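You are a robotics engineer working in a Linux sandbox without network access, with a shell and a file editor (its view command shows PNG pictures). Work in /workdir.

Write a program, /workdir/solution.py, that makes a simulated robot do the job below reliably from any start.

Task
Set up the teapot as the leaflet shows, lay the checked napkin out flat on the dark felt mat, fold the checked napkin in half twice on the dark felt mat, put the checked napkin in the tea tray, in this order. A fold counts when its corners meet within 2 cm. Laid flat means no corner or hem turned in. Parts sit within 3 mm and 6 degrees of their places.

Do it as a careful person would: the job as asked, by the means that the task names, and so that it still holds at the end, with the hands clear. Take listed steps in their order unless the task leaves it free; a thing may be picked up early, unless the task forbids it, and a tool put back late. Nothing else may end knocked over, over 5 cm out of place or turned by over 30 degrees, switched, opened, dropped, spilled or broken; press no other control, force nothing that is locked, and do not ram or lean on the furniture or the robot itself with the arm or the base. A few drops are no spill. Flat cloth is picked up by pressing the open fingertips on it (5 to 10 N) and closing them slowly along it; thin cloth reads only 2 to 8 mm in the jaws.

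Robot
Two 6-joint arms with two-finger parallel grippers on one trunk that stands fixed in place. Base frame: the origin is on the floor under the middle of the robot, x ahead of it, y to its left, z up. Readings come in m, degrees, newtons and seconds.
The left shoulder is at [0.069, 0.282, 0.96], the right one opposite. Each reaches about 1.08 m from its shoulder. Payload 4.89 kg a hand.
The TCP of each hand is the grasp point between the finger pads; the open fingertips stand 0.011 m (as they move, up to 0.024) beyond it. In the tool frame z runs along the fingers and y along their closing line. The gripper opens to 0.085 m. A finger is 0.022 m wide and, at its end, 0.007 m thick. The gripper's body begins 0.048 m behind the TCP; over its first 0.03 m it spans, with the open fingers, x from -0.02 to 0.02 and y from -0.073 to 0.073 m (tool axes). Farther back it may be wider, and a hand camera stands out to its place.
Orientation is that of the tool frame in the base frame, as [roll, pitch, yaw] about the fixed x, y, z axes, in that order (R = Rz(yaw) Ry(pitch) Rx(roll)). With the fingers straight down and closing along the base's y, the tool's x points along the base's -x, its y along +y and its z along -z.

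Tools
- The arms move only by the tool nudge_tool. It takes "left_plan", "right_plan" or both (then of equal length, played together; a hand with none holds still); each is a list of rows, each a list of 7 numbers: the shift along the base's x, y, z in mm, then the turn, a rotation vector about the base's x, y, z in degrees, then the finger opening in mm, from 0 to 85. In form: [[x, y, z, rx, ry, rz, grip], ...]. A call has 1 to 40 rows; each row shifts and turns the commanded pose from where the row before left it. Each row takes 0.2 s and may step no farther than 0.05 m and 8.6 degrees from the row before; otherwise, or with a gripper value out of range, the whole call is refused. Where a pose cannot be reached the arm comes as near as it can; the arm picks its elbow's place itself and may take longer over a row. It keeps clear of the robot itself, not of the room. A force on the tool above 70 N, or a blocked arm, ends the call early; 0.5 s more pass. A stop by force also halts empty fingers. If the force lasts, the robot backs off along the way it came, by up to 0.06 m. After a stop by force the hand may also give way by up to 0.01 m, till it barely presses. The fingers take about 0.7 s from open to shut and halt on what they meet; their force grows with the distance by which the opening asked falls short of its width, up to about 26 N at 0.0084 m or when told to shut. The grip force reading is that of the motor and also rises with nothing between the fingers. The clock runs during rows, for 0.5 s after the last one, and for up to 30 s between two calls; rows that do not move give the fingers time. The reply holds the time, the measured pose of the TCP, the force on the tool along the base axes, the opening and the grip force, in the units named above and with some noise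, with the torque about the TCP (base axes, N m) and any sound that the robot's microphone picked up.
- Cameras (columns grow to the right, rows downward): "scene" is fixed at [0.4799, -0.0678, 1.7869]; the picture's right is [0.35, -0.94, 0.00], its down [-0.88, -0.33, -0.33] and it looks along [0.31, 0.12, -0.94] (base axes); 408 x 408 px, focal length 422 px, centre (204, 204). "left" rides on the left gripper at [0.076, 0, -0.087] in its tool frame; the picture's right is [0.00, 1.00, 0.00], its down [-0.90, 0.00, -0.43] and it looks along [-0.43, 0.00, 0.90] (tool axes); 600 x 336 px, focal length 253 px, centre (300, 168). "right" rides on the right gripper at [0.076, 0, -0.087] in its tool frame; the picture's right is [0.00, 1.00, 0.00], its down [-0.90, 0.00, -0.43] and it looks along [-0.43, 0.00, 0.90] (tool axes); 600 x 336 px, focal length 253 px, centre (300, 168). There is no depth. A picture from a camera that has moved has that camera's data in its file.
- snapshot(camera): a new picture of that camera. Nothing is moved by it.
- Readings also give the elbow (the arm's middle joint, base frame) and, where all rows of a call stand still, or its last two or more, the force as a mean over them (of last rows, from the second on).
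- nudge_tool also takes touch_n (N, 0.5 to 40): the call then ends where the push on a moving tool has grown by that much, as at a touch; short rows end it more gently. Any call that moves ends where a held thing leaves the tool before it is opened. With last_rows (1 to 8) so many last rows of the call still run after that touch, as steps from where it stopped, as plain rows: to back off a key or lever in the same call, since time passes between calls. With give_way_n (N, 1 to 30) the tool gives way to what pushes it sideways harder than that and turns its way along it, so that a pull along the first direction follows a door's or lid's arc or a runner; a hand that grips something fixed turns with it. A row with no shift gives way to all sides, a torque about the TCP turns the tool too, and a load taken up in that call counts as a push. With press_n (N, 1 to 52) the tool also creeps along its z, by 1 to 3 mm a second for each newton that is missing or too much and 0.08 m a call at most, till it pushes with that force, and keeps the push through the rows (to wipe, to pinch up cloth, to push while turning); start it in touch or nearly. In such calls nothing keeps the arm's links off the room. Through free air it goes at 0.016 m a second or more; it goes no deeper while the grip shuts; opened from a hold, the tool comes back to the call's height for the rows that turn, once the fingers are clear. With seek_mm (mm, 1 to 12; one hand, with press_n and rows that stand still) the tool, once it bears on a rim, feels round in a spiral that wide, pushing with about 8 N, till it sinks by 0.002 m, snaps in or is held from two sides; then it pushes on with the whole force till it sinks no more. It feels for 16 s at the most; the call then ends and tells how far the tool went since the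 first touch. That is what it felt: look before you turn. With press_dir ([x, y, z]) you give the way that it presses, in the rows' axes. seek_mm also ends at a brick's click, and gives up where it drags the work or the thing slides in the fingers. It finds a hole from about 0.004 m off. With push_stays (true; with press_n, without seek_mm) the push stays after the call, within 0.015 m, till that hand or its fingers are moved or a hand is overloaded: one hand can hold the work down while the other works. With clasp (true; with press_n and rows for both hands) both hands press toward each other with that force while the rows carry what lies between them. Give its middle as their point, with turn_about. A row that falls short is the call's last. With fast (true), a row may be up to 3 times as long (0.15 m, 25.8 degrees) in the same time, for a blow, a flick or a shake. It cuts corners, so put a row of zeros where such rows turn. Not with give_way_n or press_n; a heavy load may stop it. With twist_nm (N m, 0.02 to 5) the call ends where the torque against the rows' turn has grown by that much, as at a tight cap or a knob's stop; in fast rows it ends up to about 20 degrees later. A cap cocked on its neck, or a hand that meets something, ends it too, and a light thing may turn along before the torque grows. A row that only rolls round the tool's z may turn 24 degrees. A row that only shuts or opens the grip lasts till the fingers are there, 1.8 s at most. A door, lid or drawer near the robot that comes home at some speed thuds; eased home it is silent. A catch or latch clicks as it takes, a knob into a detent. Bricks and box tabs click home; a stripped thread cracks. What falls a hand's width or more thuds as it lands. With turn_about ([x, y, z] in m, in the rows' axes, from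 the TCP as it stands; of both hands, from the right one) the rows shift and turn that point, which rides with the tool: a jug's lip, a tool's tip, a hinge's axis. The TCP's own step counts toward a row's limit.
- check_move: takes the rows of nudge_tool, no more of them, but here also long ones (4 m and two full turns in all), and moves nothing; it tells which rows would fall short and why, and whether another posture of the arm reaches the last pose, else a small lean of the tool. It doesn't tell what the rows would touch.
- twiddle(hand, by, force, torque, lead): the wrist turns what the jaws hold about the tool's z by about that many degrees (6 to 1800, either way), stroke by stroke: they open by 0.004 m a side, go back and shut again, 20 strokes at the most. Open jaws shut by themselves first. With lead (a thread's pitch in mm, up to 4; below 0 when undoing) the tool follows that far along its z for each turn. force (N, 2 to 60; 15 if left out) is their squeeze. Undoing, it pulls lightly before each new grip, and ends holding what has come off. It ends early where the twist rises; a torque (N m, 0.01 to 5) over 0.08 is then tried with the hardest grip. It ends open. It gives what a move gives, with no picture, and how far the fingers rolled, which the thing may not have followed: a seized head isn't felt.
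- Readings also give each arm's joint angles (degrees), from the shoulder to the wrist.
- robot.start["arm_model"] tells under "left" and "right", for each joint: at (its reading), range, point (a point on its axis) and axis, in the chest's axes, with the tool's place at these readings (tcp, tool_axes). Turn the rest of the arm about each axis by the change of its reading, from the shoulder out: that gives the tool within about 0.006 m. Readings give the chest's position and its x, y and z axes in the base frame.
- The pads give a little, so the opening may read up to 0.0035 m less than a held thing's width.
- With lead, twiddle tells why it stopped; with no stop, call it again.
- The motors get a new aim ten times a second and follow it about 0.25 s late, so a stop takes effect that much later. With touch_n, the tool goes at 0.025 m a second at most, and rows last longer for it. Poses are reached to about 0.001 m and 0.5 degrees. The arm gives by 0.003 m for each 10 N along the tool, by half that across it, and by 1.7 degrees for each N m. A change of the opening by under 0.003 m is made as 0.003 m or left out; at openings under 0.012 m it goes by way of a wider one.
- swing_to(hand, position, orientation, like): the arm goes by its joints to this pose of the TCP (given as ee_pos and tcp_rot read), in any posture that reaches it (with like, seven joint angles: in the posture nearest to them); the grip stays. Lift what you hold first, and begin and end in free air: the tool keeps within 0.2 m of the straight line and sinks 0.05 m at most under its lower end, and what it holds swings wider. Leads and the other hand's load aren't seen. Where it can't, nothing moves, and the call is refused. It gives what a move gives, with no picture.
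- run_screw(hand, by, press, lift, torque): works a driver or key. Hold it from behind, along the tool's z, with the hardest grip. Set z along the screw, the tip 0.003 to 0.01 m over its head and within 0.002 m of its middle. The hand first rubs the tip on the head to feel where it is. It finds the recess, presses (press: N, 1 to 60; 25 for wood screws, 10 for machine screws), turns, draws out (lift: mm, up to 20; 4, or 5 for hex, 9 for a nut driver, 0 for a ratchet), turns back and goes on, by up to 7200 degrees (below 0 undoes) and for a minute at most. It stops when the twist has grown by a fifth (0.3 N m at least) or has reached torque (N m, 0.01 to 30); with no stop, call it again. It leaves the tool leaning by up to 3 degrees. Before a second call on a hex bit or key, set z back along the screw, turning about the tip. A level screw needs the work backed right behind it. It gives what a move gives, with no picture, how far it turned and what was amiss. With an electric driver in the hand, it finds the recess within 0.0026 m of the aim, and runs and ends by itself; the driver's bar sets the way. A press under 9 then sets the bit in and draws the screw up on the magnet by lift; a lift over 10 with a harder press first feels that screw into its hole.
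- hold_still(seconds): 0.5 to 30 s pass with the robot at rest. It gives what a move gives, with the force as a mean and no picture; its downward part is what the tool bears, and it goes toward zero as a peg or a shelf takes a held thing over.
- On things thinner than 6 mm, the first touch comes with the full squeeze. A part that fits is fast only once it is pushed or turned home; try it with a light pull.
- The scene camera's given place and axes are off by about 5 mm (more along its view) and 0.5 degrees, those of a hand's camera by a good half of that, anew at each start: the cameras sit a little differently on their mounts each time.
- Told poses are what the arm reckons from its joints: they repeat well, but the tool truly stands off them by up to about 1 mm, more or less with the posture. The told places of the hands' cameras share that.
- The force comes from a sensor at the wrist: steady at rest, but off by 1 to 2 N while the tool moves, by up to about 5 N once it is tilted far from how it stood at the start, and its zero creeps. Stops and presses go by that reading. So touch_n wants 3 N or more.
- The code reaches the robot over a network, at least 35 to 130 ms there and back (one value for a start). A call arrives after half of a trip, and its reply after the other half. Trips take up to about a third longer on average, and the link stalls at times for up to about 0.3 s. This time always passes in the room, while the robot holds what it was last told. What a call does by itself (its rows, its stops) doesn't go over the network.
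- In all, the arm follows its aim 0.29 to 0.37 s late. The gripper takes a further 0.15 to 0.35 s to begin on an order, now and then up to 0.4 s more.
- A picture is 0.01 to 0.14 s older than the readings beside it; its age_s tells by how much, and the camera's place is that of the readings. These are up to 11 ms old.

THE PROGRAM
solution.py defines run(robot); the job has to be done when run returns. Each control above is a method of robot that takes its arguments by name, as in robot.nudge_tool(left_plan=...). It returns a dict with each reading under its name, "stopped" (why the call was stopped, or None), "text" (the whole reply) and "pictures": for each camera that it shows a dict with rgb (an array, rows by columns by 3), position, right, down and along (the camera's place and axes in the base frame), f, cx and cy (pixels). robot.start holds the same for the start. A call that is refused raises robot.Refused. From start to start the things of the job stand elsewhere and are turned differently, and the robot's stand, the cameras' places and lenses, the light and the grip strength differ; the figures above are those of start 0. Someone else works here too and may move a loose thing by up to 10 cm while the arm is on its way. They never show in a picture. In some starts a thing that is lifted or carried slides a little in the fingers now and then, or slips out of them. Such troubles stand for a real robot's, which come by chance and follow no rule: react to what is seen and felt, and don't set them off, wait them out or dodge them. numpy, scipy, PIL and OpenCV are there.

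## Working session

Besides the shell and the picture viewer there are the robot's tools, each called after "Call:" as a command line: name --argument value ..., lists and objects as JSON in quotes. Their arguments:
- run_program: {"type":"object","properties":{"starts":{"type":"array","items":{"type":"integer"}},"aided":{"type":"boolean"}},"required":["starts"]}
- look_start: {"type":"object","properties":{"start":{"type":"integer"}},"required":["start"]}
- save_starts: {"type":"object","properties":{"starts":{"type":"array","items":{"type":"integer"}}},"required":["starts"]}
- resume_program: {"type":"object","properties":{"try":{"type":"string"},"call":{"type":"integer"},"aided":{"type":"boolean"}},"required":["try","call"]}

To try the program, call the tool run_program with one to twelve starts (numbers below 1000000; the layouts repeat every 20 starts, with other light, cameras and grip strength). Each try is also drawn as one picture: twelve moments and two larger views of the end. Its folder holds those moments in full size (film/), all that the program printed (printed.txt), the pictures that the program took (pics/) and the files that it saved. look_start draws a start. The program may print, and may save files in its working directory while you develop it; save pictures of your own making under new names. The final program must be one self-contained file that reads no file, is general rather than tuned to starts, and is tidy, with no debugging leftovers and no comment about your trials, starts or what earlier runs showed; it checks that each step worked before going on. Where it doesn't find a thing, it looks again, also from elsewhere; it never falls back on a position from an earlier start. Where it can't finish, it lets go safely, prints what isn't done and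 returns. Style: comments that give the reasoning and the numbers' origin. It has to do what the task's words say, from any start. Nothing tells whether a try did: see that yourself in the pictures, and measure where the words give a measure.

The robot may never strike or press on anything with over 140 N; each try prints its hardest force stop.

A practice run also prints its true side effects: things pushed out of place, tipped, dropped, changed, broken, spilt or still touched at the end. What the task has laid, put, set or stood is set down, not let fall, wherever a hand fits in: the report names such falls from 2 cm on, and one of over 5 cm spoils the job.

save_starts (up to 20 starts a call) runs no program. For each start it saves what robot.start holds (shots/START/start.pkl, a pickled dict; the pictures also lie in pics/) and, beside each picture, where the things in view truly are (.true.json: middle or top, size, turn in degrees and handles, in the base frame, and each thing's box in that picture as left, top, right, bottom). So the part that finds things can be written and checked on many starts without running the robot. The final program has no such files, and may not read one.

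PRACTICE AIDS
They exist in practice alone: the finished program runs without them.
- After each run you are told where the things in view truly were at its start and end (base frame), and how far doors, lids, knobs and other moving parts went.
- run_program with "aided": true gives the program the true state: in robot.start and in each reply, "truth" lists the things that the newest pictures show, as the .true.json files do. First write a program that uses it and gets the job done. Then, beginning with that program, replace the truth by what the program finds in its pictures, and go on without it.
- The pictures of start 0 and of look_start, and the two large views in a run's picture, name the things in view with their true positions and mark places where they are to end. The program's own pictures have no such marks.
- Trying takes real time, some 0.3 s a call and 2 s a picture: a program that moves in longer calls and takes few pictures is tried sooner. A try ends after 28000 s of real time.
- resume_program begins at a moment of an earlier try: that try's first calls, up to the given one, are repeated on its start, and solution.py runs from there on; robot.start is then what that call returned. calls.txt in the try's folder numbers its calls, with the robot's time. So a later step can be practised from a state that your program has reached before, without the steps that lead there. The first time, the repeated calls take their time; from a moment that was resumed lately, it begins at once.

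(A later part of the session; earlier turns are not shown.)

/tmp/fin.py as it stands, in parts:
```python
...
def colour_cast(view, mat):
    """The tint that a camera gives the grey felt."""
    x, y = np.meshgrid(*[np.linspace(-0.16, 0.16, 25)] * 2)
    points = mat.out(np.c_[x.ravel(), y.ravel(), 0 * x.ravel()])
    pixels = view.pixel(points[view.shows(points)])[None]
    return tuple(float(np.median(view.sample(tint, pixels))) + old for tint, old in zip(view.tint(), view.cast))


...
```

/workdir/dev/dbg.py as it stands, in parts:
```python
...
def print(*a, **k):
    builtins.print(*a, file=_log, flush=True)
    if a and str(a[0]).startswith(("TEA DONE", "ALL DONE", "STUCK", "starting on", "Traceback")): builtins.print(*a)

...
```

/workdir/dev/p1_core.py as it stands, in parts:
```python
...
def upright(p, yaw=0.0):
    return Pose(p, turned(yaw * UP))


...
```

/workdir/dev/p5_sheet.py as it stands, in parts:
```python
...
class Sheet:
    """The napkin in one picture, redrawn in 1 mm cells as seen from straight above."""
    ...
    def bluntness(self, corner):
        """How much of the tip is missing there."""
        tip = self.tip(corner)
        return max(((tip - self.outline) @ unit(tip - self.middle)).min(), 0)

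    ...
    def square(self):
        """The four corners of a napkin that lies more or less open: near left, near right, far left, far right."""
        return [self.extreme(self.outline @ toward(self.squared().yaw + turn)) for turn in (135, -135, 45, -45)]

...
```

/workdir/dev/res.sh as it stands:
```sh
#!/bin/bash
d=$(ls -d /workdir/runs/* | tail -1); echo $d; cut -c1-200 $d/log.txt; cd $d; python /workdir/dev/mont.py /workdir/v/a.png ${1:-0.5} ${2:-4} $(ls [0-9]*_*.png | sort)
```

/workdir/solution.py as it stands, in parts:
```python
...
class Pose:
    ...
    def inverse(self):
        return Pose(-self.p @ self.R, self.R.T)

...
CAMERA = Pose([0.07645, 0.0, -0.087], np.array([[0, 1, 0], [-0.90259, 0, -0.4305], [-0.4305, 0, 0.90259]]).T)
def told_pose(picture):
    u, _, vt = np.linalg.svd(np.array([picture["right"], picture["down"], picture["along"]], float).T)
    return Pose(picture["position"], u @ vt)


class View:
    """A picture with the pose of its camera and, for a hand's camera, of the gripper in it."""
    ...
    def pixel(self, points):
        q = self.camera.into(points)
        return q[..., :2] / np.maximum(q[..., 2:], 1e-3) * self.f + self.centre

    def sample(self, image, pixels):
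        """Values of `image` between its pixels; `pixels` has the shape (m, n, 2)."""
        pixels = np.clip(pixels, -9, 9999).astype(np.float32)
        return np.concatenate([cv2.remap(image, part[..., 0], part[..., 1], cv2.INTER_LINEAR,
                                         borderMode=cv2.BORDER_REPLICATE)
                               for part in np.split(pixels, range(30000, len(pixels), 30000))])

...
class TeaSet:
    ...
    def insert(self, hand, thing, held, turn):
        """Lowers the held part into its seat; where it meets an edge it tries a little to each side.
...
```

Call:
run_program --starts '[300,301,302,303,304,305,306,307,308,309,310,311]' --aided false

```text
start 300: the program ran to its end; ended at 787 s after 391 calls; force stops 0; side effects: none; picture: runs/099_start300/film.png
truly, at the start (base frame, m): tealight glass middle [0.765, -0.06, 0.749], turned -12.0 degrees; tealight middle [0.672, -0.007, 0.751], turned 19.0 degrees; warmer cross middle [0.703, 0.22, 0.75], turned 25.0 degrees; teapot middle [0.952, 0.131, 0.781], turned -160.0 degrees; tea infuser middle [0.86, -0.037, 0.773], turned 97.0 degrees; teapot lid middle [0.784, 0.054, 0.759], turned -47.0 degrees; checked napkin middle [0.793, 0.402, 0.757], its own corners [[0.72, 0.49, 0.741], [0.764, 0.375, 0.743], [0.844, 0.32, 0.784], [0.82, 0.459, 0.741]], 30% lying open; dark felt mat top [0.828, 0.07, 0.743], turned 180.0 degrees; tea tray top [0.843, -0.26, 0.746], turned 180.0 degrees; tea tray middle [0.843, -0.26, 0.752], turned -90.0 degrees; tea warmer middle [0.971, -0.26, 0.768], turned -90.0 degrees
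truly, at the end (base frame, m): tealight glass middle [0.971, -0.261, 0.758], turned -30.0 degrees; tealight middle [0.97, -0.262, 0.764], turned -3.0 degrees; warmer cross middle [0.97, -0.261, 0.789], turned 0.0 degrees; teapot middle [0.97, -0.26, 0.834], turned -90.0 degrees; tea infuser middle [0.97, -0.262, 0.852], turned 83.0 degrees; teapot lid middle [0.97, -0.262, 0.891], turned -70.0 degrees; checked napkin middle [0.773, -0.252, 0.749], its own corners [[0.705, -0.188, 0.748], [0.725, -0.204, 0.748], [0.704, -0.191, 0.748], [0.709, -0.189, 0.747]], 26% lying open; dark felt mat top [0.828, 0.07, 0.743], turned 180.0 degrees; tea tray top [0.843, -0.26, 0.746], turned 180.0 degrees

start 301: the program ran to its end; ended at 816 s after 410 calls; force stops 0; side effects: none; picture: runs/099_start301/film.png
truly, at the start (base frame, m): tealight glass middle [0.716, -0.19, 0.749], turned 104.0 degrees; tealight middle [0.701, -0.1, 0.751], turned 128.0 degrees; warmer cross middle [0.724, 0.044, 0.75], turned -48.0 degrees; teapot middle [0.907, 0.044, 0.781], turned 112.0 degrees; tea infuser middle [0.791, -0.19, 0.773], turned -86.0 degrees; teapot lid middle [0.853, -0.113, 0.759], turned 176.0 degrees; checked napkin middle [0.797, 0.299, 0.758], its own corners [[0.742, 0.395, 0.757], [0.775, 0.283, 0.741], [0.828, 0.185, 0.741], [0.843, 0.395, 0.741]], 33% lying open; dark felt mat top [0.828, -0.03, 0.743], turned 180.0 degrees; tea tray top [0.843, -0.36, 0.746], turned 180.0 degrees; tea tray middle [0.843, -0.36, 0.752], turned -90.0 degrees; tea warmer middle [0.971, -0.36, 0.768], turned -90.0 degrees
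truly, at the end (base frame, m): tealight glass middle [0.971, -0.36, 0.758], turned 73.0 degrees; tealight middle [0.97, -0.36, 0.764], turned 104.0 degrees; warmer cross middle [0.97, -0.36, 0.789], turned -90.0 degrees; teapot middle [0.969, -0.359, 0.834], turned -91.0 degrees; tea infuser middle [0.969, -0.361, 0.852], turned -100.0 degrees; teapot lid middle [0.97, -0.361, 0.891], turned 158.0 degrees; checked napkin middle [0.769, -0.355, 0.75], its own corners [[0.7, -0.301, 0.758], [0.695, -0.303, 0.747], [0.69, -0.302, 0.747], [0.701, -0.297, 0.751]], 27% lying open; dark felt mat top [0.828, -0.03, 0.743], turned 180.0 degrees; tea tray top [0.843, -0.36, 0.746], turned 180.0 degrees

start 302: the program ran to its end; ended at 1814 s after 878 calls; force stops 0; side effects: none; picture: runs/099_start302/film.png
truly, at the start (base frame, m): tealight glass middle [0.927, -0.132, 0.749], turned 135.0 degrees; tealight middle [0.686, -0.18, 0.751], turned -68.0 degrees; warmer cross middle [0.661, -0.021, 0.75], turned 125.0 degrees; teapot middle [0.962, -0.008, 0.781], turned 20.0 degrees; tea infuser middle [0.807, -0.158, 0.773], turned 4.0 degrees; teapot lid middle [0.793, -0.004, 0.759], turned -169.0 degrees; checked napkin middle [0.885, 0.279, 0.758], its own corners [[0.853, 0.394, 0.741], [0.839, 0.276, 0.743], [0.888, 0.16, 0.741], [0.915, 0.322, 0.741]], 32% lying open; dark felt mat top [0.828, -0.03, 0.743], turned 180.0 degrees; tea tray top [0.843, -0.36, 0.746], turned 180.0 degrees; tea tray middle [0.843, -0.36, 0.752], turned -90.0 degrees
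truly, at the end (base frame, m): tealight glass middle [0.971, -0.361, 0.758], turned 119.0 degrees; tealight middle [0.971, -0.361, 0.764], turned -85.0 degrees; warmer cross middle [0.97, -0.361, 0.789], turned 89.0 degrees; teapot middle [0.971, -0.36, 0.834], turned -89.0 degrees; tea infuser middle [0.971, -0.361, 0.852], turned -11.0 degrees; teapot lid middle [0.972, -0.361, 0.891], turned 165.0 degrees; checked napkin middle [0.771, -0.364, 0.749], its own corners [[0.704, -0.303, 0.748], [0.707, -0.301, 0.756], [0.706, -0.299, 0.758], [0.71, -0.302, 0.76]], 27% lying open; dark felt mat top [0.828, -0.03, 0.743], turned 180.0 degrees; tea tray top [0.843, -0.36, 0.746], turned 180.0 degrees
starting on the napkin again: the two layers could not be pinched up together
starting on the napkin again: a corner could not be pinched up
starting on the napkin again: the folded napkin could not be taken up with its corners together

start 303: the program ran to its end; ended at 1799 s after 866 calls; force stops 0; side effects: none; picture: runs/099_start303/film.png
truly, at the start (base frame, m): tealight glass middle [0.712, -0.075, 0.749], turned 95.0 degrees; tealight middle [0.748, -0.198, 0.751], turned -11.0 degrees; warmer cross middle [0.742, 0.103, 0.75], turned -165.0 degrees; teapot middle [0.949, -0.011, 0.781], turned 2.0 degrees; tea infuser middle [0.919, -0.175, 0.773], turned 117.0 degrees; teapot lid middle [0.811, -0.122, 0.759], turned -95.0 degrees; checked napkin middle [0.782, 0.302, 0.757], its own corners [[0.75, 0.406, 0.741], [0.749, 0.27, 0.743], [0.795, 0.205, 0.741], [0.832, 0.363, 0.741]], 30% lying open; dark felt mat top [0.828, -0.03, 0.743], turned 180.0 degrees; tea tray top [0.843, -0.36, 0.746], turned 180.0 degrees
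truly, at the end (base frame, m): tealight glass middle [0.97, -0.361, 0.758], turned 71.0 degrees; tealight middle [0.97, -0.362, 0.764], turned -74.0 degrees; warmer cross middle [0.97, -0.36, 0.789], turned -180.0 degrees; teapot middle [0.97, -0.36, 0.834], turned -90.0 degrees; tea infuser middle [0.97, -0.361, 0.852], turned 105.0 degrees; teapot lid middle [0.971, -0.361, 0.891], turned -105.0 degrees; checked napkin middle [0.773, -0.355, 0.75], its own corners [[0.703, -0.293, 0.749], [0.707, -0.29, 0.749], [0.707, -0.296, 0.75], [0.713, -0.292, 0.747]], 26% lying open; dark felt mat top [0.828, -0.03, 0.743], turned 180.0 degrees; tea tray top [0.843, -0.36, 0.746], turned 180.0 degrees
starting on the napkin again: the corners do not meet
starting on the napkin again: the two layers could not be pinched up together
starting on the napkin again: the two layers could not be pinched up together

start 304: the program ran to its end; ended at 747 s after 383 calls; force stops 0; side effects: none; picture: runs/099_start304/film.png
truly, at the start (base frame, m): tealight glass middle [0.647, -0.201, 0.749], turned -111.0 degrees; tealight middle [0.833, -0.253, 0.751], turned -98.0 degrees; warmer cross middle [0.73, -0.063, 0.75], turned -102.0 degrees; teapot middle [0.942, -0.09, 0.781], turned 131.0 degrees; tea infuser middle [0.747, -0.221, 0.773], turned 59.0 degrees; teapot lid middle [0.948, -0.255, 0.759], turned 104.0 degrees; checked napkin middle [0.815, 0.193, 0.757], its own corners [[0.764, 0.285, 0.743], [0.777, 0.164, 0.743], [0.816, 0.112, 0.743], [0.869, 0.241, 0.741]], 30% lying open; dark felt mat top [0.828, -0.13, 0.743], turned -180.0 degrees; tea tray top [0.843, -0.46, 0.746], turned -180.0 degrees; tea tray middle [0.843, -0.46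, 0.752], turned -90.0 degrees
truly, at the end (base frame, m): tealight middle [0.971, -0.459, 0.764], turned -111.0 degrees; warmer cross middle [0.97, -0.459, 0.789], turned -90.0 degrees; teapot middle [0.97, -0.458, 0.834], turned -91.0 degrees; tea infuser middle [0.97, -0.46, 0.852], turned 42.0 degrees; teapot lid middle [0.971, -0.46, 0.891], turned 95.0 degrees; checked napkin middle [0.769, -0.449, 0.749], its own corners [[0.701, -0.386, 0.747], [0.699, -0.39, 0.748], [0.7, -0.391, 0.758], [0.703, -0.39, 0.746]], 27% lying open; dark felt mat top [0.828, -0.13, 0.743], turned -180.0 degrees; tea tray top [0.843, -0.46, 0.746], turned -180.0 degrees

start 305: the program ran to its end; ended at 2128 s after 984 calls; force stops 0; side effects: none; picture: runs/099_start305/film.png
truly, at the start (base frame, m): tealight glass middle [0.698, -0.155, 0.749], turned 68.0 degrees; tealight middle [0.727, -0.084, 0.751], turned -179.0 degrees; warmer cross middle [0.779, 0.058, 0.75], turned -91.0 degrees; teapot middle [0.927, 0.021, 0.781], turned -106.0 degrees; tea infuser middle [0.808, -0.121, 0.773], turned -174.0 degrees; teapot lid middle [0.928, -0.162, 0.759], turned -149.0 degrees; checked napkin middle [0.785, 0.303, 0.759], its own corners [[0.717, 0.389, 0.766], [0.751, 0.278, 0.743], [0.798, 0.203, 0.741], [0.827, 0.344, 0.742]], 28% lying open; dark felt mat top [0.828, -0.03, 0.743], turned 180.0 degrees; tea tray top [0.843, -0.36, 0.746], turned 180.0 degrees; tea tray middle [0.843, -0.36, 0.752], turned -90.0 degrees; tea warmer middle [0.971, -0.36, 0.768], turned -90.0 degrees
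truly, at the end (base frame, m): warmer cross middle [0.97, -0.361, 0.789], turned -90.0 degrees; teapot middle [0.971, -0.36, 0.834], turned -90.0 degrees; tea infuser middle [0.971, -0.361, 0.852], turned 168.0 degrees; teapot lid middle [0.972, -0.361, 0.891], turned -162.0 degrees; checked napkin middle [0.851, -0.053, 0.744], its own corners [[0.736, -0.21, 0.744], [0.694, 0.063, 0.745], [0.97, 0.101, 0.75], [0.988, -0.157, 0.744]], 100% lying open; dark felt mat top [0.828, -0.03, 0.743], turned 180.0 degrees; tea tray top [0.843, -0.36, 0.746], turned 180.0 degrees
starting on the napkin again: it does not come out flat
starting on the napkin again: it does not come out flat
starting on the napkin again: it does not come out flat
starting on the napkin again: a corner could not be pinched up
starting on the napkin again: it does not come out flat
Not done: lay the napkin flat, fold it twice and put it in the tray (no attempt at the napkin came out right)

start 306: the program ran to its end; ended at 803 s after 392 calls; force stops 0; side effects: none; picture: runs/099_start306/film.png
truly, at the start (base frame, m): tealight glass middle [0.933, -0.15, 0.749], turned -108.0 degrees; tealight middle [0.999, -0.013, 0.751], turned 115.0 degrees; warmer cross middle [0.765, 0.065, 0.75], turned -92.0 degrees; teapot middle [0.908, 0.011, 0.781], turned -90.0 degrees; tea infuser middle [0.698, -0.092, 0.773], turned 26.0 degrees; teapot lid middle [0.795, -0.135, 0.759], turned -32.0 degrees; checked napkin middle [0.803, 0.327, 0.759], its own corners [[0.783, 0.429, 0.741], [0.772, 0.307, 0.743], [0.78, 0.251, 0.756], [0.863, 0.396, 0.741]], 27% lying open; dark felt mat top [0.828, -0.03, 0.743], turned 180.0 degrees; tea tray top [0.843, -0.36, 0.746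], turned 180.0 degrees
truly, at the end (base frame, m): tealight glass middle [0.971, -0.36, 0.758], turned -153.0 degrees; tealight middle [0.97, -0.359, 0.764], turned 53.0 degrees; warmer cross middle [0.971, -0.36, 0.789], turned -90.0 degrees; teapot middle [0.97, -0.358, 0.834], turned -89.0 degrees; tea infuser middle [0.968, -0.359, 0.852], turned 2.0 degrees; teapot lid middle [0.969, -0.359, 0.891], turned -50.0 degrees; checked napkin middle [0.772, -0.357, 0.749], its own corners [[0.704, -0.295, 0.748], [0.703, -0.296, 0.749], [0.7, -0.297, 0.753], [0.705, -0.298, 0.747]], 27% lying open; dark felt mat top [0.828, -0.03, 0.743], turned 180.0 degrees; tea tray top [0.843, -0.36, 0.746], turned 180.0 degrees

start 307: the program ran to its end; ended at 1308 s after 616 calls; force stops 0; side effects: none; picture: runs/099_start307/film.png
truly, at the start (base frame, m): tealight glass middle [0.668, -0.081, 0.749], turned 130.0 degrees; tealight middle [1.001, -0.109, 0.751], turned 118.0 degrees; warmer cross middle [0.752, 0.076, 0.75], turned 114.0 degrees; teapot middle [0.948, 0.077, 0.781], turned -155.0 degrees; tea infuser middle [0.911, -0.114, 0.773], turned -136.0 degrees; teapot lid middle [0.789, -0.079, 0.759], turned 61.0 degrees; checked napkin middle [0.816, 0.335, 0.758], its own corners [[0.718, 0.397, 0.741], [0.789, 0.305, 0.743], [0.846, 0.247, 0.741], [0.857, 0.427, 0.741]], 32% lying open; dark felt mat top [0.828, -0.03, 0.743], turned 180.0 degrees; tea tray top [0.843, -0.36, 0.746], turned 180.0 degrees; tea tray middle [0.843, -0.36, 0.752], turned -90.0 degrees; tea warmer middle [0.971, -0.36, 0.768], turned -90.0 degrees
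truly, at the end (base frame, m): tealight glass middle [0.97, -0.36, 0.758], turned 104.0 degrees; tealight middle [0.97, -0.36, 0.764], turned 104.0 degrees; warmer cross middle [0.97, -0.36, 0.789], turned 90.0 degrees; teapot middle [0.971, -0.359, 0.834], turned -91.0 degrees; tea infuser middle [0.971, -0.36, 0.852], turned -152.0 degrees; teapot lid middle [0.972, -0.36, 0.891], turned 40.0 degrees; checked napkin middle [0.772, -0.355, 0.75], its own corners [[0.698, -0.298, 0.754], [0.706, -0.304, 0.762], [0.711, -0.297, 0.747], [0.7, -0.295, 0.747]], 26% lying open; dark felt mat top [0.828, -0.03, 0.743], turned 180.0 degrees; tea tray top [0.843, -0.36, 0.746], turned 180.0 degrees
starting on the napkin again: the corners do not meet
starting on the napkin again: the napkin slipped

start 308: the program ran to its end; ended at 767 s after 383 calls; force stops 0; side effects: none; picture: runs/099_start308/film.png
truly, at the start (base frame, m): tealight glass middle [0.67, -0.046, 0.749], turned 72.0 degrees; tealight middle [0.829, -0.07, 0.751], turned 175.0 degrees; warmer cross middle [0.748, 0.065, 0.75], turned -90.0 degrees; teapot middle [0.93, 0.078, 0.781], turned 158.0 degrees; tea infuser middle [0.922, -0.088, 0.773], turned -173.0 degrees; teapot lid middle [0.779, -0.152, 0.759], turned -84.0 degrees; checked napkin middle [0.805, 0.324, 0.759], its own corners [[0.777, 0.434, 0.741], [0.749, 0.311, 0.742], [0.784, 0.226, 0.741], [0.874, 0.367, 0.741]], 30% lying open; dark felt mat top [0.828, -0.03, 0.743], turned 180.0 degrees; tea tray top [0.843, -0.36, 0.746], turned 180.0 degrees; tea tray middle [0.843, -0.36, 0.752], turned -90.0 degrees; tea warmer middle [0.971, -0.36, 0.768], turned -90.0 degrees
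truly, at the end (base frame, m): tealight glass middle [0.97, -0.36, 0.758], turned 44.0 degrees; tealight middle [0.97, -0.36, 0.764], turned 105.0 degrees; warmer cross middle [0.97, -0.36, 0.789], turned -90.0 degrees; teapot middle [0.969, -0.359, 0.834], turned -90.0 degrees; tea infuser middle [0.969, -0.361, 0.852], turned 169.0 degrees; teapot lid middle [0.97, -0.36, 0.891], turned -101.0 degrees; checked napkin middle [0.766, -0.363, 0.749], its own corners [[0.707, -0.298, 0.747], [0.695, -0.3, 0.747], [0.693, -0.301, 0.753], [0.708, -0.297, 0.747]], 28% lying open; dark felt mat top [0.828, -0.03, 0.743], turned 180.0 degrees; tea tray top [0.843, -0.36, 0.746], turned 180.0 degrees

start 309: the program ran to its end; ended at 764 s after 382 calls; force stops 0; side effects: none; picture: runs/099_start309/film.png
truly, at the start (base frame, m): tealight glass middle [0.746, -0.242, 0.749], turned 35.0 degrees; tealight middle [0.654, -0.281, 0.751], turned -117.0 degrees; warmer cross middle [0.751, -0.1, 0.75], turned 9.0 degrees; teapot middle [0.937, -0.046, 0.781], turned -133.0 degrees; tea infuser middle [0.953, -0.228, 0.773], turned 27.0 degrees; teapot lid middle [0.843, -0.253, 0.759], turned -165.0 degrees; checked napkin middle [0.889, 0.185, 0.757], its own corners [[0.816, 0.287, 0.741], [0.854, 0.181, 0.743], [0.978, 0.052, 0.748], [0.906, 0.232, 0.741]], 38% lying open; dark felt mat top [0.828, -0.13, 0.743], turned 180.0 degrees; tea tray top [0.843, -0.46, 0.746], turned 180.0 degrees; tea tray middle [0.843, -0.46, 0.752], turned -90.0 degrees
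truly, at the end (base frame, m): tealight middle [0.97, -0.461, 0.764], turned -132.0 degrees; warmer cross middle [0.97, -0.46, 0.789], turned 0.0 degrees; teapot middle [0.97, -0.459, 0.834], turned -89.0 degrees; tea infuser middle [0.971, -0.46, 0.852], turned 12.0 degrees; teapot lid middle [0.971, -0.459, 0.891], turned -176.0 degrees; checked napkin middle [0.769, -0.456, 0.749], its own corners [[0.699, -0.397, 0.75], [0.709, -0.394, 0.747], [0.7, -0.393, 0.749], [0.699, -0.395, 0.75]], 26% lying open; dark felt mat top [0.828, -0.13, 0.743], turned 180.0 degrees; tea tray top [0.843, -0.46, 0.746], turned 180.0 degrees

start 310: the program ran to its end; ended at 762 s after 378 calls; force stops 0; side effects: none; picture: runs/099_start310/film.png
truly, at the start (base frame, m): tealight glass middle [0.746, -0.104, 0.749], turned 79.0 degrees; tealight middle [0.743, -0.184, 0.751], turned -108.0 degrees; warmer cross middle [0.735, 0.061, 0.75], turned -54.0 degrees; teapot middle [0.934, 0.004, 0.781], turned -88.0 degrees; tea infuser middle [0.939, -0.146, 0.773], turned -177.0 degrees; teapot lid middle [0.861, -0.152, 0.759], turned -76.0 degrees; checked napkin middle [0.814, 0.241, 0.758], its own corners [[0.786, 0.351, 0.741], [0.784, 0.232, 0.743], [0.807, 0.132, 0.745], [0.854, 0.306, 0.741]], 32% lying open; dark felt mat top [0.828, -0.03, 0.743], turned 180.0 degrees; tea tray top [0.843, -0.36, 0.746], turned 180.0 degrees; tea tray middle [0.843, -0.36, 0.752], turned -90.0 degrees; tea warmer middle [0.971, -0.36, 0.768], turned -90.0 degrees
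truly, at the end (base frame, m): tealight glass middle [0.971, -0.36, 0.758], turned 57.0 degrees; tealight middle [0.97, -0.36, 0.764], turned -121.0 degrees; warmer cross middle [0.971, -0.361, 0.789], turned -90.0 degrees; teapot middle [0.969, -0.359, 0.834], turned -91.0 degrees; tea infuser middle [0.969, -0.36, 0.852], turned 169.0 degrees; teapot lid middle [0.968, -0.361, 0.891], turned -94.0 degrees; checked napkin middle [0.774, -0.358, 0.748], its own corners [[0.707, -0.293, 0.748], [0.71, -0.292, 0.748], [0.705, -0.296, 0.753], [0.71, -0.296, 0.747]], 27% lying open; dark felt mat top [0.828, -0.03, 0.743], turned 180.0 degrees; tea tray top [0.843, -0.36, 0.746], turned 180.0 degrees

start 311: the program ran to its end; ended at 784 s after 388 calls; force stops 0; side effects: none; picture: runs/099_start311/film.png
truly, at the start (base frame, m): tealight glass middle [0.764, -0.11, 0.749], turned 86.0 degrees; tealight middle [0.715, -0.172, 0.751], turned 4.0 degrees; warmer cross middle [0.753, 0.022, 0.75], turned 163.0 degrees; teapot middle [0.908, 0.011, 0.781], turned -90.0 degrees; tea infuser middle [0.878, -0.174, 0.773], turned 168.0 degrees; teapot lid middle [1.004, -0.019, 0.759], turned 92.0 degrees; checked napkin middle [0.811, 0.292, 0.758], its own corners [[0.741, 0.372, 0.741], [0.78, 0.262, 0.743], [0.853, 0.217, 0.77], [0.821, 0.366, 0.741]], 28% lying open; dark felt mat top [0.828, -0.03, 0.743], turned 180.0 degrees; tea tray top [0.843, -0.36, 0.746], turned 180.0 degrees; tea tray middle [0.843, -0.36, 0.752], turned -90.0 degrees; tea warmer middle [0.971, -0.36, 0.768], turned -90.0 degrees
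truly, at the end (base frame, m): tealight glass middle [0.97, -0.36, 0.758], turned 66.0 degrees; tealight middle [0.97, -0.359, 0.764], turned -13.0 degrees; warmer cross middle [0.97, -0.361, 0.789], turned 90.0 degrees; teapot middle [0.972, -0.359, 0.834], turned -90.0 degrees; tea infuser middle [0.971, -0.36, 0.852], turned 155.0 degrees; teapot lid middle [0.972, -0.36, 0.891], turned 71.0 degrees; checked napkin middle [0.771, -0.36, 0.749], its own corners [[0.703, -0.296, 0.747], [0.704, -0.297, 0.748], [0.702, -0.298, 0.757], [0.706, -0.297, 0.746]], 26% lying open; dark felt mat top [0.828, -0.03, 0.743], turned 180.0 degrees; tea tray top [0.843, -0.36, 0.746], turned 180.0 degrees
```

```bash
cd /workdir; python - <<'EOF'
import numpy as np
K={300:[[0.705,-0.188,0.748],[0.725,-0.204,0.748],[0.704,-0.191,0.748],[0.709,-0.189,0.747]],
301:[[0.7,-0.301,0.758],[0.695,-0.303,0.747],[0.69,-0.302,0.747],[0.701,-0.297,0.751]],
302:[[0.704,-0.303,0.748],[0.707,-0.301,0.756],[0.706,-0.299,0.758],[0.71,-0.302,0.76]],
303:[[0.703,-0.293,0.749],[0.707,-0.29,0.749],[0.707,-0.296,0.75],[0.713,-0.292,0.747]],
304:[[0.701,-0.386,0.747],[0.699,-0.39,0.748],[0.7,-0.391,0.758],[0.703,-0.39,0.746]],
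306:[[0.704,-0.295,0.748],[0.703,-0.296,0.749],[0.7,-0.297,0.753],[0.705,-0.298,0.747]],
307:[[0.698,-0.298,0.754],[0.706,-0.304,0.762],[0.711,-0.297,0.747],[0.7,-0.295,0.747]],
308:[[0.707,-0.298,0.747],[0.695,-0.3,0.747],[0.693,-0.301,0.753],[0.708,-0.297,0.747]],
309:[[0.699,-0.397,0.75],[0.709,-0.394,0.747],[0.7,-0.393,0.749],[0.699,-0.395,0.75]],
310:[[0.707,-0.293,0.748],[0.71,-0.292,0.748],[0.705,-0.296,0.753],[0.71,-0.296,0.747]],
311:[[0.703,-0.296,0.747],[0.704,-0.297,0.748],[0.702,-0.298,0.757],[0.706,-0.297,0.746]]}
for s,k in K.items():
    k=np.array(k)*1000; print(s, np.linalg.norm(k[:,None]-k,axis=2).max().round(1))
EOF
for s in 300 301 302 303 304 305 306 307 308 309 310 311; do stat -c '%y %n' runs/099_start$s/film.png; done; ls runs/099_start305/pics | grep png | tr '\n' ' '
```

```text
300 25.6
301 14.9
302 13.5
303 10.2
304 12.4
306 7.9
307 18.5
308 16.6
309 10.9
310 8.1
311 11.7
1970-01-01 00:00:00.000000000 +0000 runs/099_start300/film.png
1970-01-01 00:00:00.000000000 +0000 runs/099_start301/film.png
1970-01-01 00:00:00.000000000 +0000 runs/099_start302/film.png
1970-01-01 00:00:00.000000000 +0000 runs/099_start303/film.png
1970-01-01 00:00:00.000000000 +0000 runs/099_start304/film.png
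1970-01-01 00:00:00.000000000 +0000 runs/099_start305/film.png
1970-01-01 00:00:00.000000000 +0000 runs/099_start306/film.png
1970-01-01 00:00:00.000000000 +0000 runs/099_start307/film.png
1970-01-01 00:00:00.000000000 +0000 runs/099_start308/film.png
1970-01-01 00:00:00.000000000 +0000 runs/099_start309/film.png
1970-01-01 00:00:00.000000000 +0000 runs/099_start310/film.png
1970-01-01 00:00:00.000000000 +0000 runs/099_start311/film.png
000_left.png 000_right.png 000_scene.png 002_scene.png 003_scene.png 005_left.png 008_left.png 012_right.png 014_right.png 016_scene.png 017_scene.png 021_right.png 024_scene.png 028_right.png 038_right.png 041_right.png 052_right.png 054_scene.png 058_right.png 067_right.png 071_right.png 082_right.png 084_scene.png 087_right.png 097_right.png 1000_right.png 1009_right.png 1018_right.png 101_right.png 1035_right.png 1044_right.png 109_right.png 112_scene.png 115_left.png 120_right.png 127_right.png 131_right.png 143_right.png 146_scene.png 149_right.png 158_right.png 162_right.png 172_right.png 174_scene.png 177_right.png 186_right.png 188_right.png 197_right.png 211_scene.png 214_left.png 217_left.png 232_right.png 236_right.png 254_left.png 258_left.png 276_right.png 286_right.png 303_right.png 313_right.png 330_right.png 340_right.png 350_right.png 367_right.png 376_right.png 386_right.png 403_right.png 412_right.png 422_right.png 427_scene.png 430_right.png 434_left.png 448_right.png 452_right.png 468_left.png 473_left.png 490_right.png 500_right.png 516_right.png 526_right.png 543_right.png 552_right.png 561_right.png 578_right.png 587_right.png 597_right.png 613_right.png 623_right.png 632_right.png 637_scene.png 640_right.png 644_left.png 657_right.png 661_right.png 678_left.png 682_left.png 700_right.png 705_scene.png 708_right.png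 712_left.png 725_left.png 738_right.png 743_right.png 759_left.png 763_left.png 776_left.png 790_left.png 803_left.png 810_scene.png 813_right.png 817_left.png 830_right.png 834_right.png 851_left.png 855_left.png 872_right.png 881_right.png 898_right.png 907_right.png 923_right.png 932_right.png 949_right.png 958_right.png 974_right.png 984_right.png 
```

View /workdir/runs/099_start305/film.png

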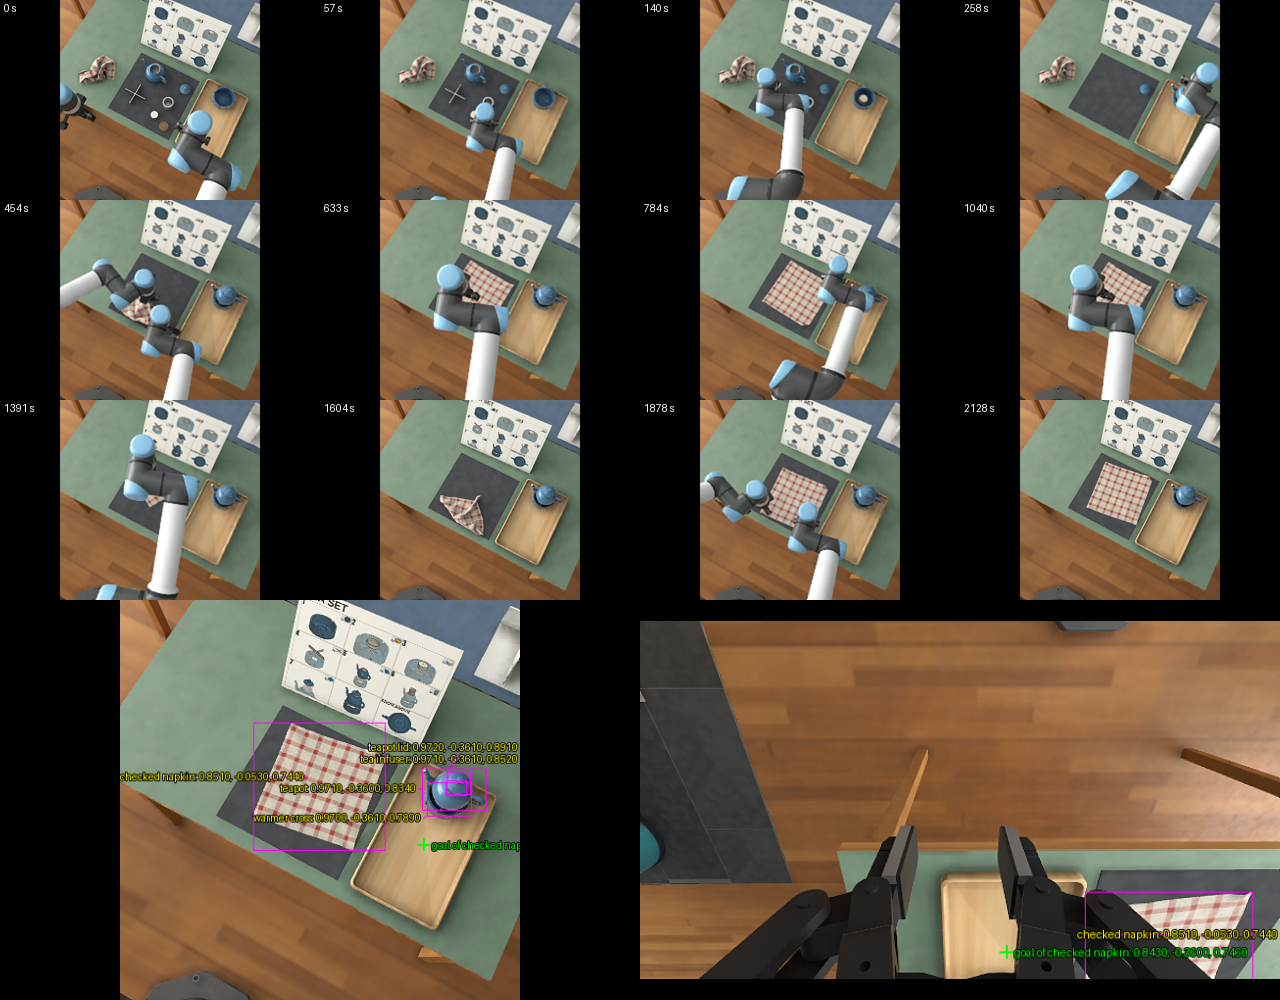

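```bash
cd /workdir; cat runs/099_start305/pics/376_right.json; cat > dev/rect.py <<'EOF'
import sys,json,glob,os,cv2,numpy as np
sys.path.insert(0,'/workdir')
import solution as S
def load(p):
    j=json.load(open(p[:-4]+'.json')); j['rgb']=cv2.imread(p)[:,:,::-1].copy()
    return j
def pics(run):
    f=glob.glob(run+'/pics/*_right.png')+glob.glob(run+'/pics/*_left.png')
    return sorted(f,key=lambda p:int(os.path.basename(p).split('_')[0]))
def view(p):
    j=load(p)
    for a,b in (('f','focal_length'),):
        if a not in j: print(j.keys())
    cam=S.told_pose(j); g=cam@S.CAMERA.inverse()
    return S.View(j,cam,g,85)
def rect(v,c,half=190,sc=1,z=0.745):
    s=np.arange(-half,half,1/sc)*S.MM
    X,Y=np.meshgrid(-s,-s,indexing='ij')
    return v.sample(v.rgb,v.pixel(np.dstack([c[0]+X,c[1]+Y,0*X+z])))[:,:,::-1].copy()
EOF
ls dev/*.py | head -80 | tr '\n' ' '
```

```text
{"position": [0.6763, -0.0411, 1.1817], "right": [0.002, 1.0, 0.0015], "down": [0.905, -0.0025, 0.4254], "along": [0.4254, 0.0005, -0.905], "f": 253.0, "cx": 300.0, "cy": 168.0, "age_s": 0.032}dev/base0.py dev/brief.py dev/c1.py dev/c10.py dev/c11.py dev/c12.py dev/c13.py dev/c14.py dev/c15.py dev/c16.py dev/c17.py dev/c18.py dev/c19.py dev/c2.py dev/c20.py dev/c21.py dev/c22.py dev/c23.py dev/c24.py dev/c25.py dev/c26.py dev/c27.py dev/c28.py dev/c29.py dev/c3.py dev/c30.py dev/c31.py dev/c32.py dev/c33.py dev/c34.py dev/c35.py dev/c36.py dev/c37.py dev/c38.py dev/c39.py dev/c4.py dev/c40.py dev/c41.py dev/c42.py dev/c43.py dev/c44.py dev/c45.py dev/c5.py dev/c6.py dev/c7.py dev/c8.py dev/c9.py dev/cal0.py dev/cal1.py dev/cv.py dev/cx.py dev/cy.py dev/dbg.py dev/e1.py dev/e10.py dev/e11.py dev/e12.py dev/e13.py dev/e14.py dev/e15.py dev/e2.py dev/e3.py dev/e4.py dev/e5.py dev/e6.py dev/e7.py dev/e8.py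 dev/e9.py dev/f10.py dev/f11.py dev/f12.py dev/f13.py dev/f14.py dev/f15.py dev/f16.py dev/f17.py dev/f18.py dev/f19.py dev/f2.py dev/f20.py 
```

```bash
cd /workdir/dev; cat > g1.py <<'EOF'
from rect import *
import rect as R
run=sys.argv[1]; lo=int(sys.argv[2]); hi=int(sys.argv[3]); cy=float(sys.argv[4]) if len(sys.argv)>4 else -0.03
ims=[]
for p in pics('/workdir/runs/'+run):
    n=int(os.path.basename(p).split('_')[0])
    if not lo<=n<=hi: continue
    v=view(p)
    if v.camera.p[2]<1.0: continue
    im=R.rect(v,(0.835,cy),200,0.65)
    txt=str(n)
    try:
        v.cast=S.colour_cast(v,S.upright((0.828,cy,0.743)))
        sh=S.Sheet(v,(0.61,cy-0.35),(1.08,cy+0.35),0.745)
        if sh.found and sh.share>0.85: txt+=' %.3f %s'%(sh.share,[int(sh.bluntness(c)*1000) for c in sh.square()])
    except Exception as e: txt+=' '+str(e)[:20]
    cv2.putText(im,txt,(2,12),0,0.42,(0,255,255),1); ims.append(im)
while len(ims)%6: ims.append(0*ims[0])
cv2.imwrite('/workdir/v/a.png',np.vstack([np.hstack(ims[i:i+6]) for i in range(0,len(ims),6)]))
EOF
python g1.py 099_start305 212 640
```

```text
(no output)
```

View /workdir/v/a.png

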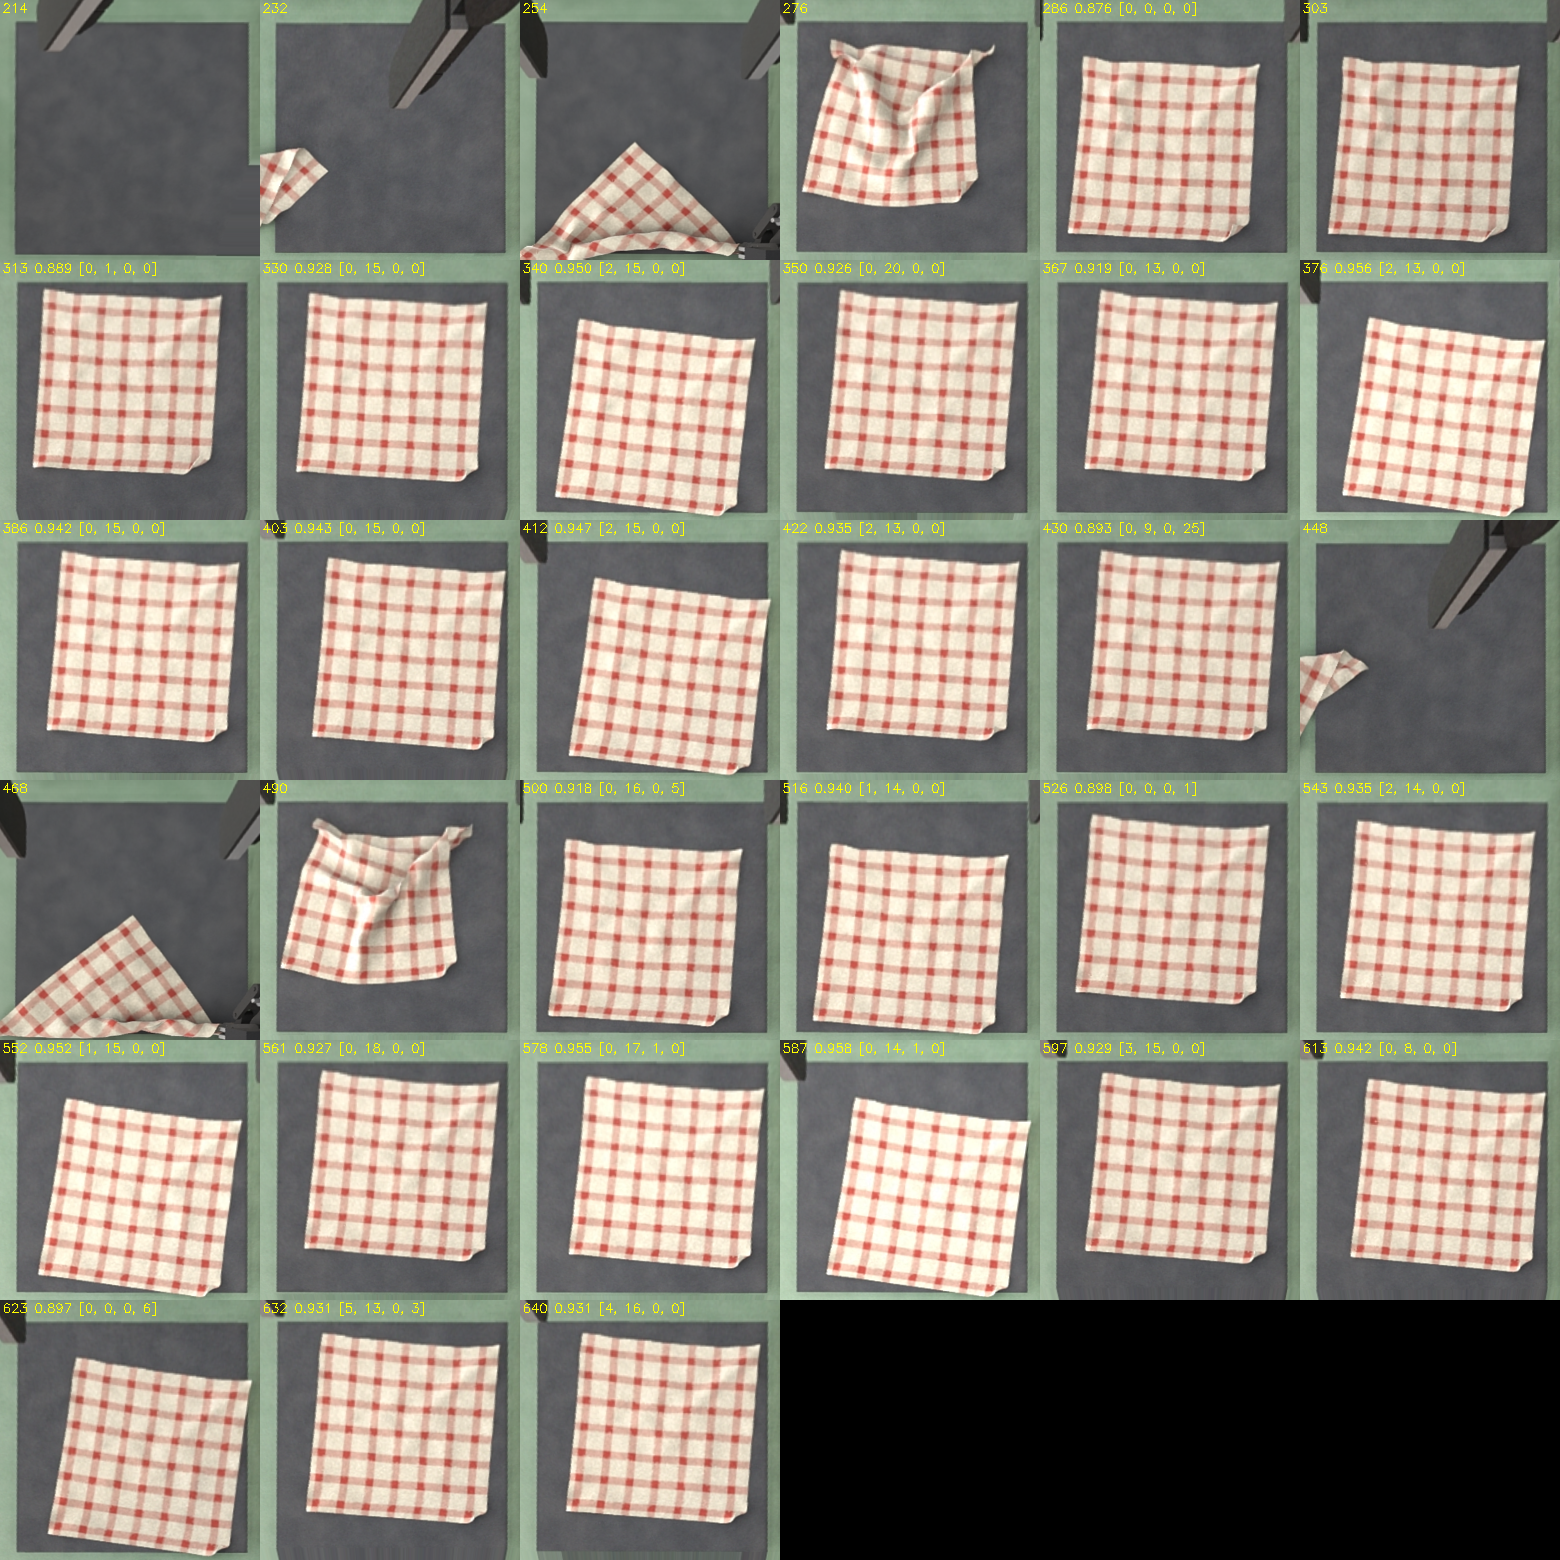

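```bash
cd /workdir/dev; sed -i 's/v.cast=S.colour_cast(v,S.upright((0.828,cy,0.743)))/v.cast=CAST[p.split("_")[-1]]/' g1.py; python - <<'EOF'
s=open('g1.py').read()
s=s.replace("ims=[]","""CAST={}
for nm in ('left.png','right.png'):
    q=[p for p in pics('/workdir/runs/'+run) if p.endswith(nm)][1]
    CAST[nm]=S.colour_cast(view(q),S.upright((0.828,cy,0.743)))
ims=[]""")
open('g1.py','w').write(s)
EOF
python g1.py 099_start305 641 1100; cat > g2.py <<'EOF'
from rect import *
import rect as R
ims=[]
for n,c in ((286,(0.675,-0.13)),(303,(0.675,-0.13)),(330,(0.705,-0.15)),(367,(0.705,-0.16)),(516,(0.66,-0.15)),(578,(0.695,-0.17)),(613,(0.69,-0.17)),(898,(0.97,-0.15)),(1035,(0.99,-0.16)),(1044,(0.99,-0.16))):
    v=view('/workdir/runs/099_start305/pics/%d_right.png'%n)
    im=R.rect(v,c,50,2.5); cv2.putText(im,str(n),(2,12),0,0.42,(0,255,255),1); ims.append(im)
cv2.imwrite('/workdir/v/b.png',np.vstack([np.hstack(ims[i:i+5]) for i in range(0,len(ims),5)]))
EOF
python g2.py
```

```text
(no output)
```

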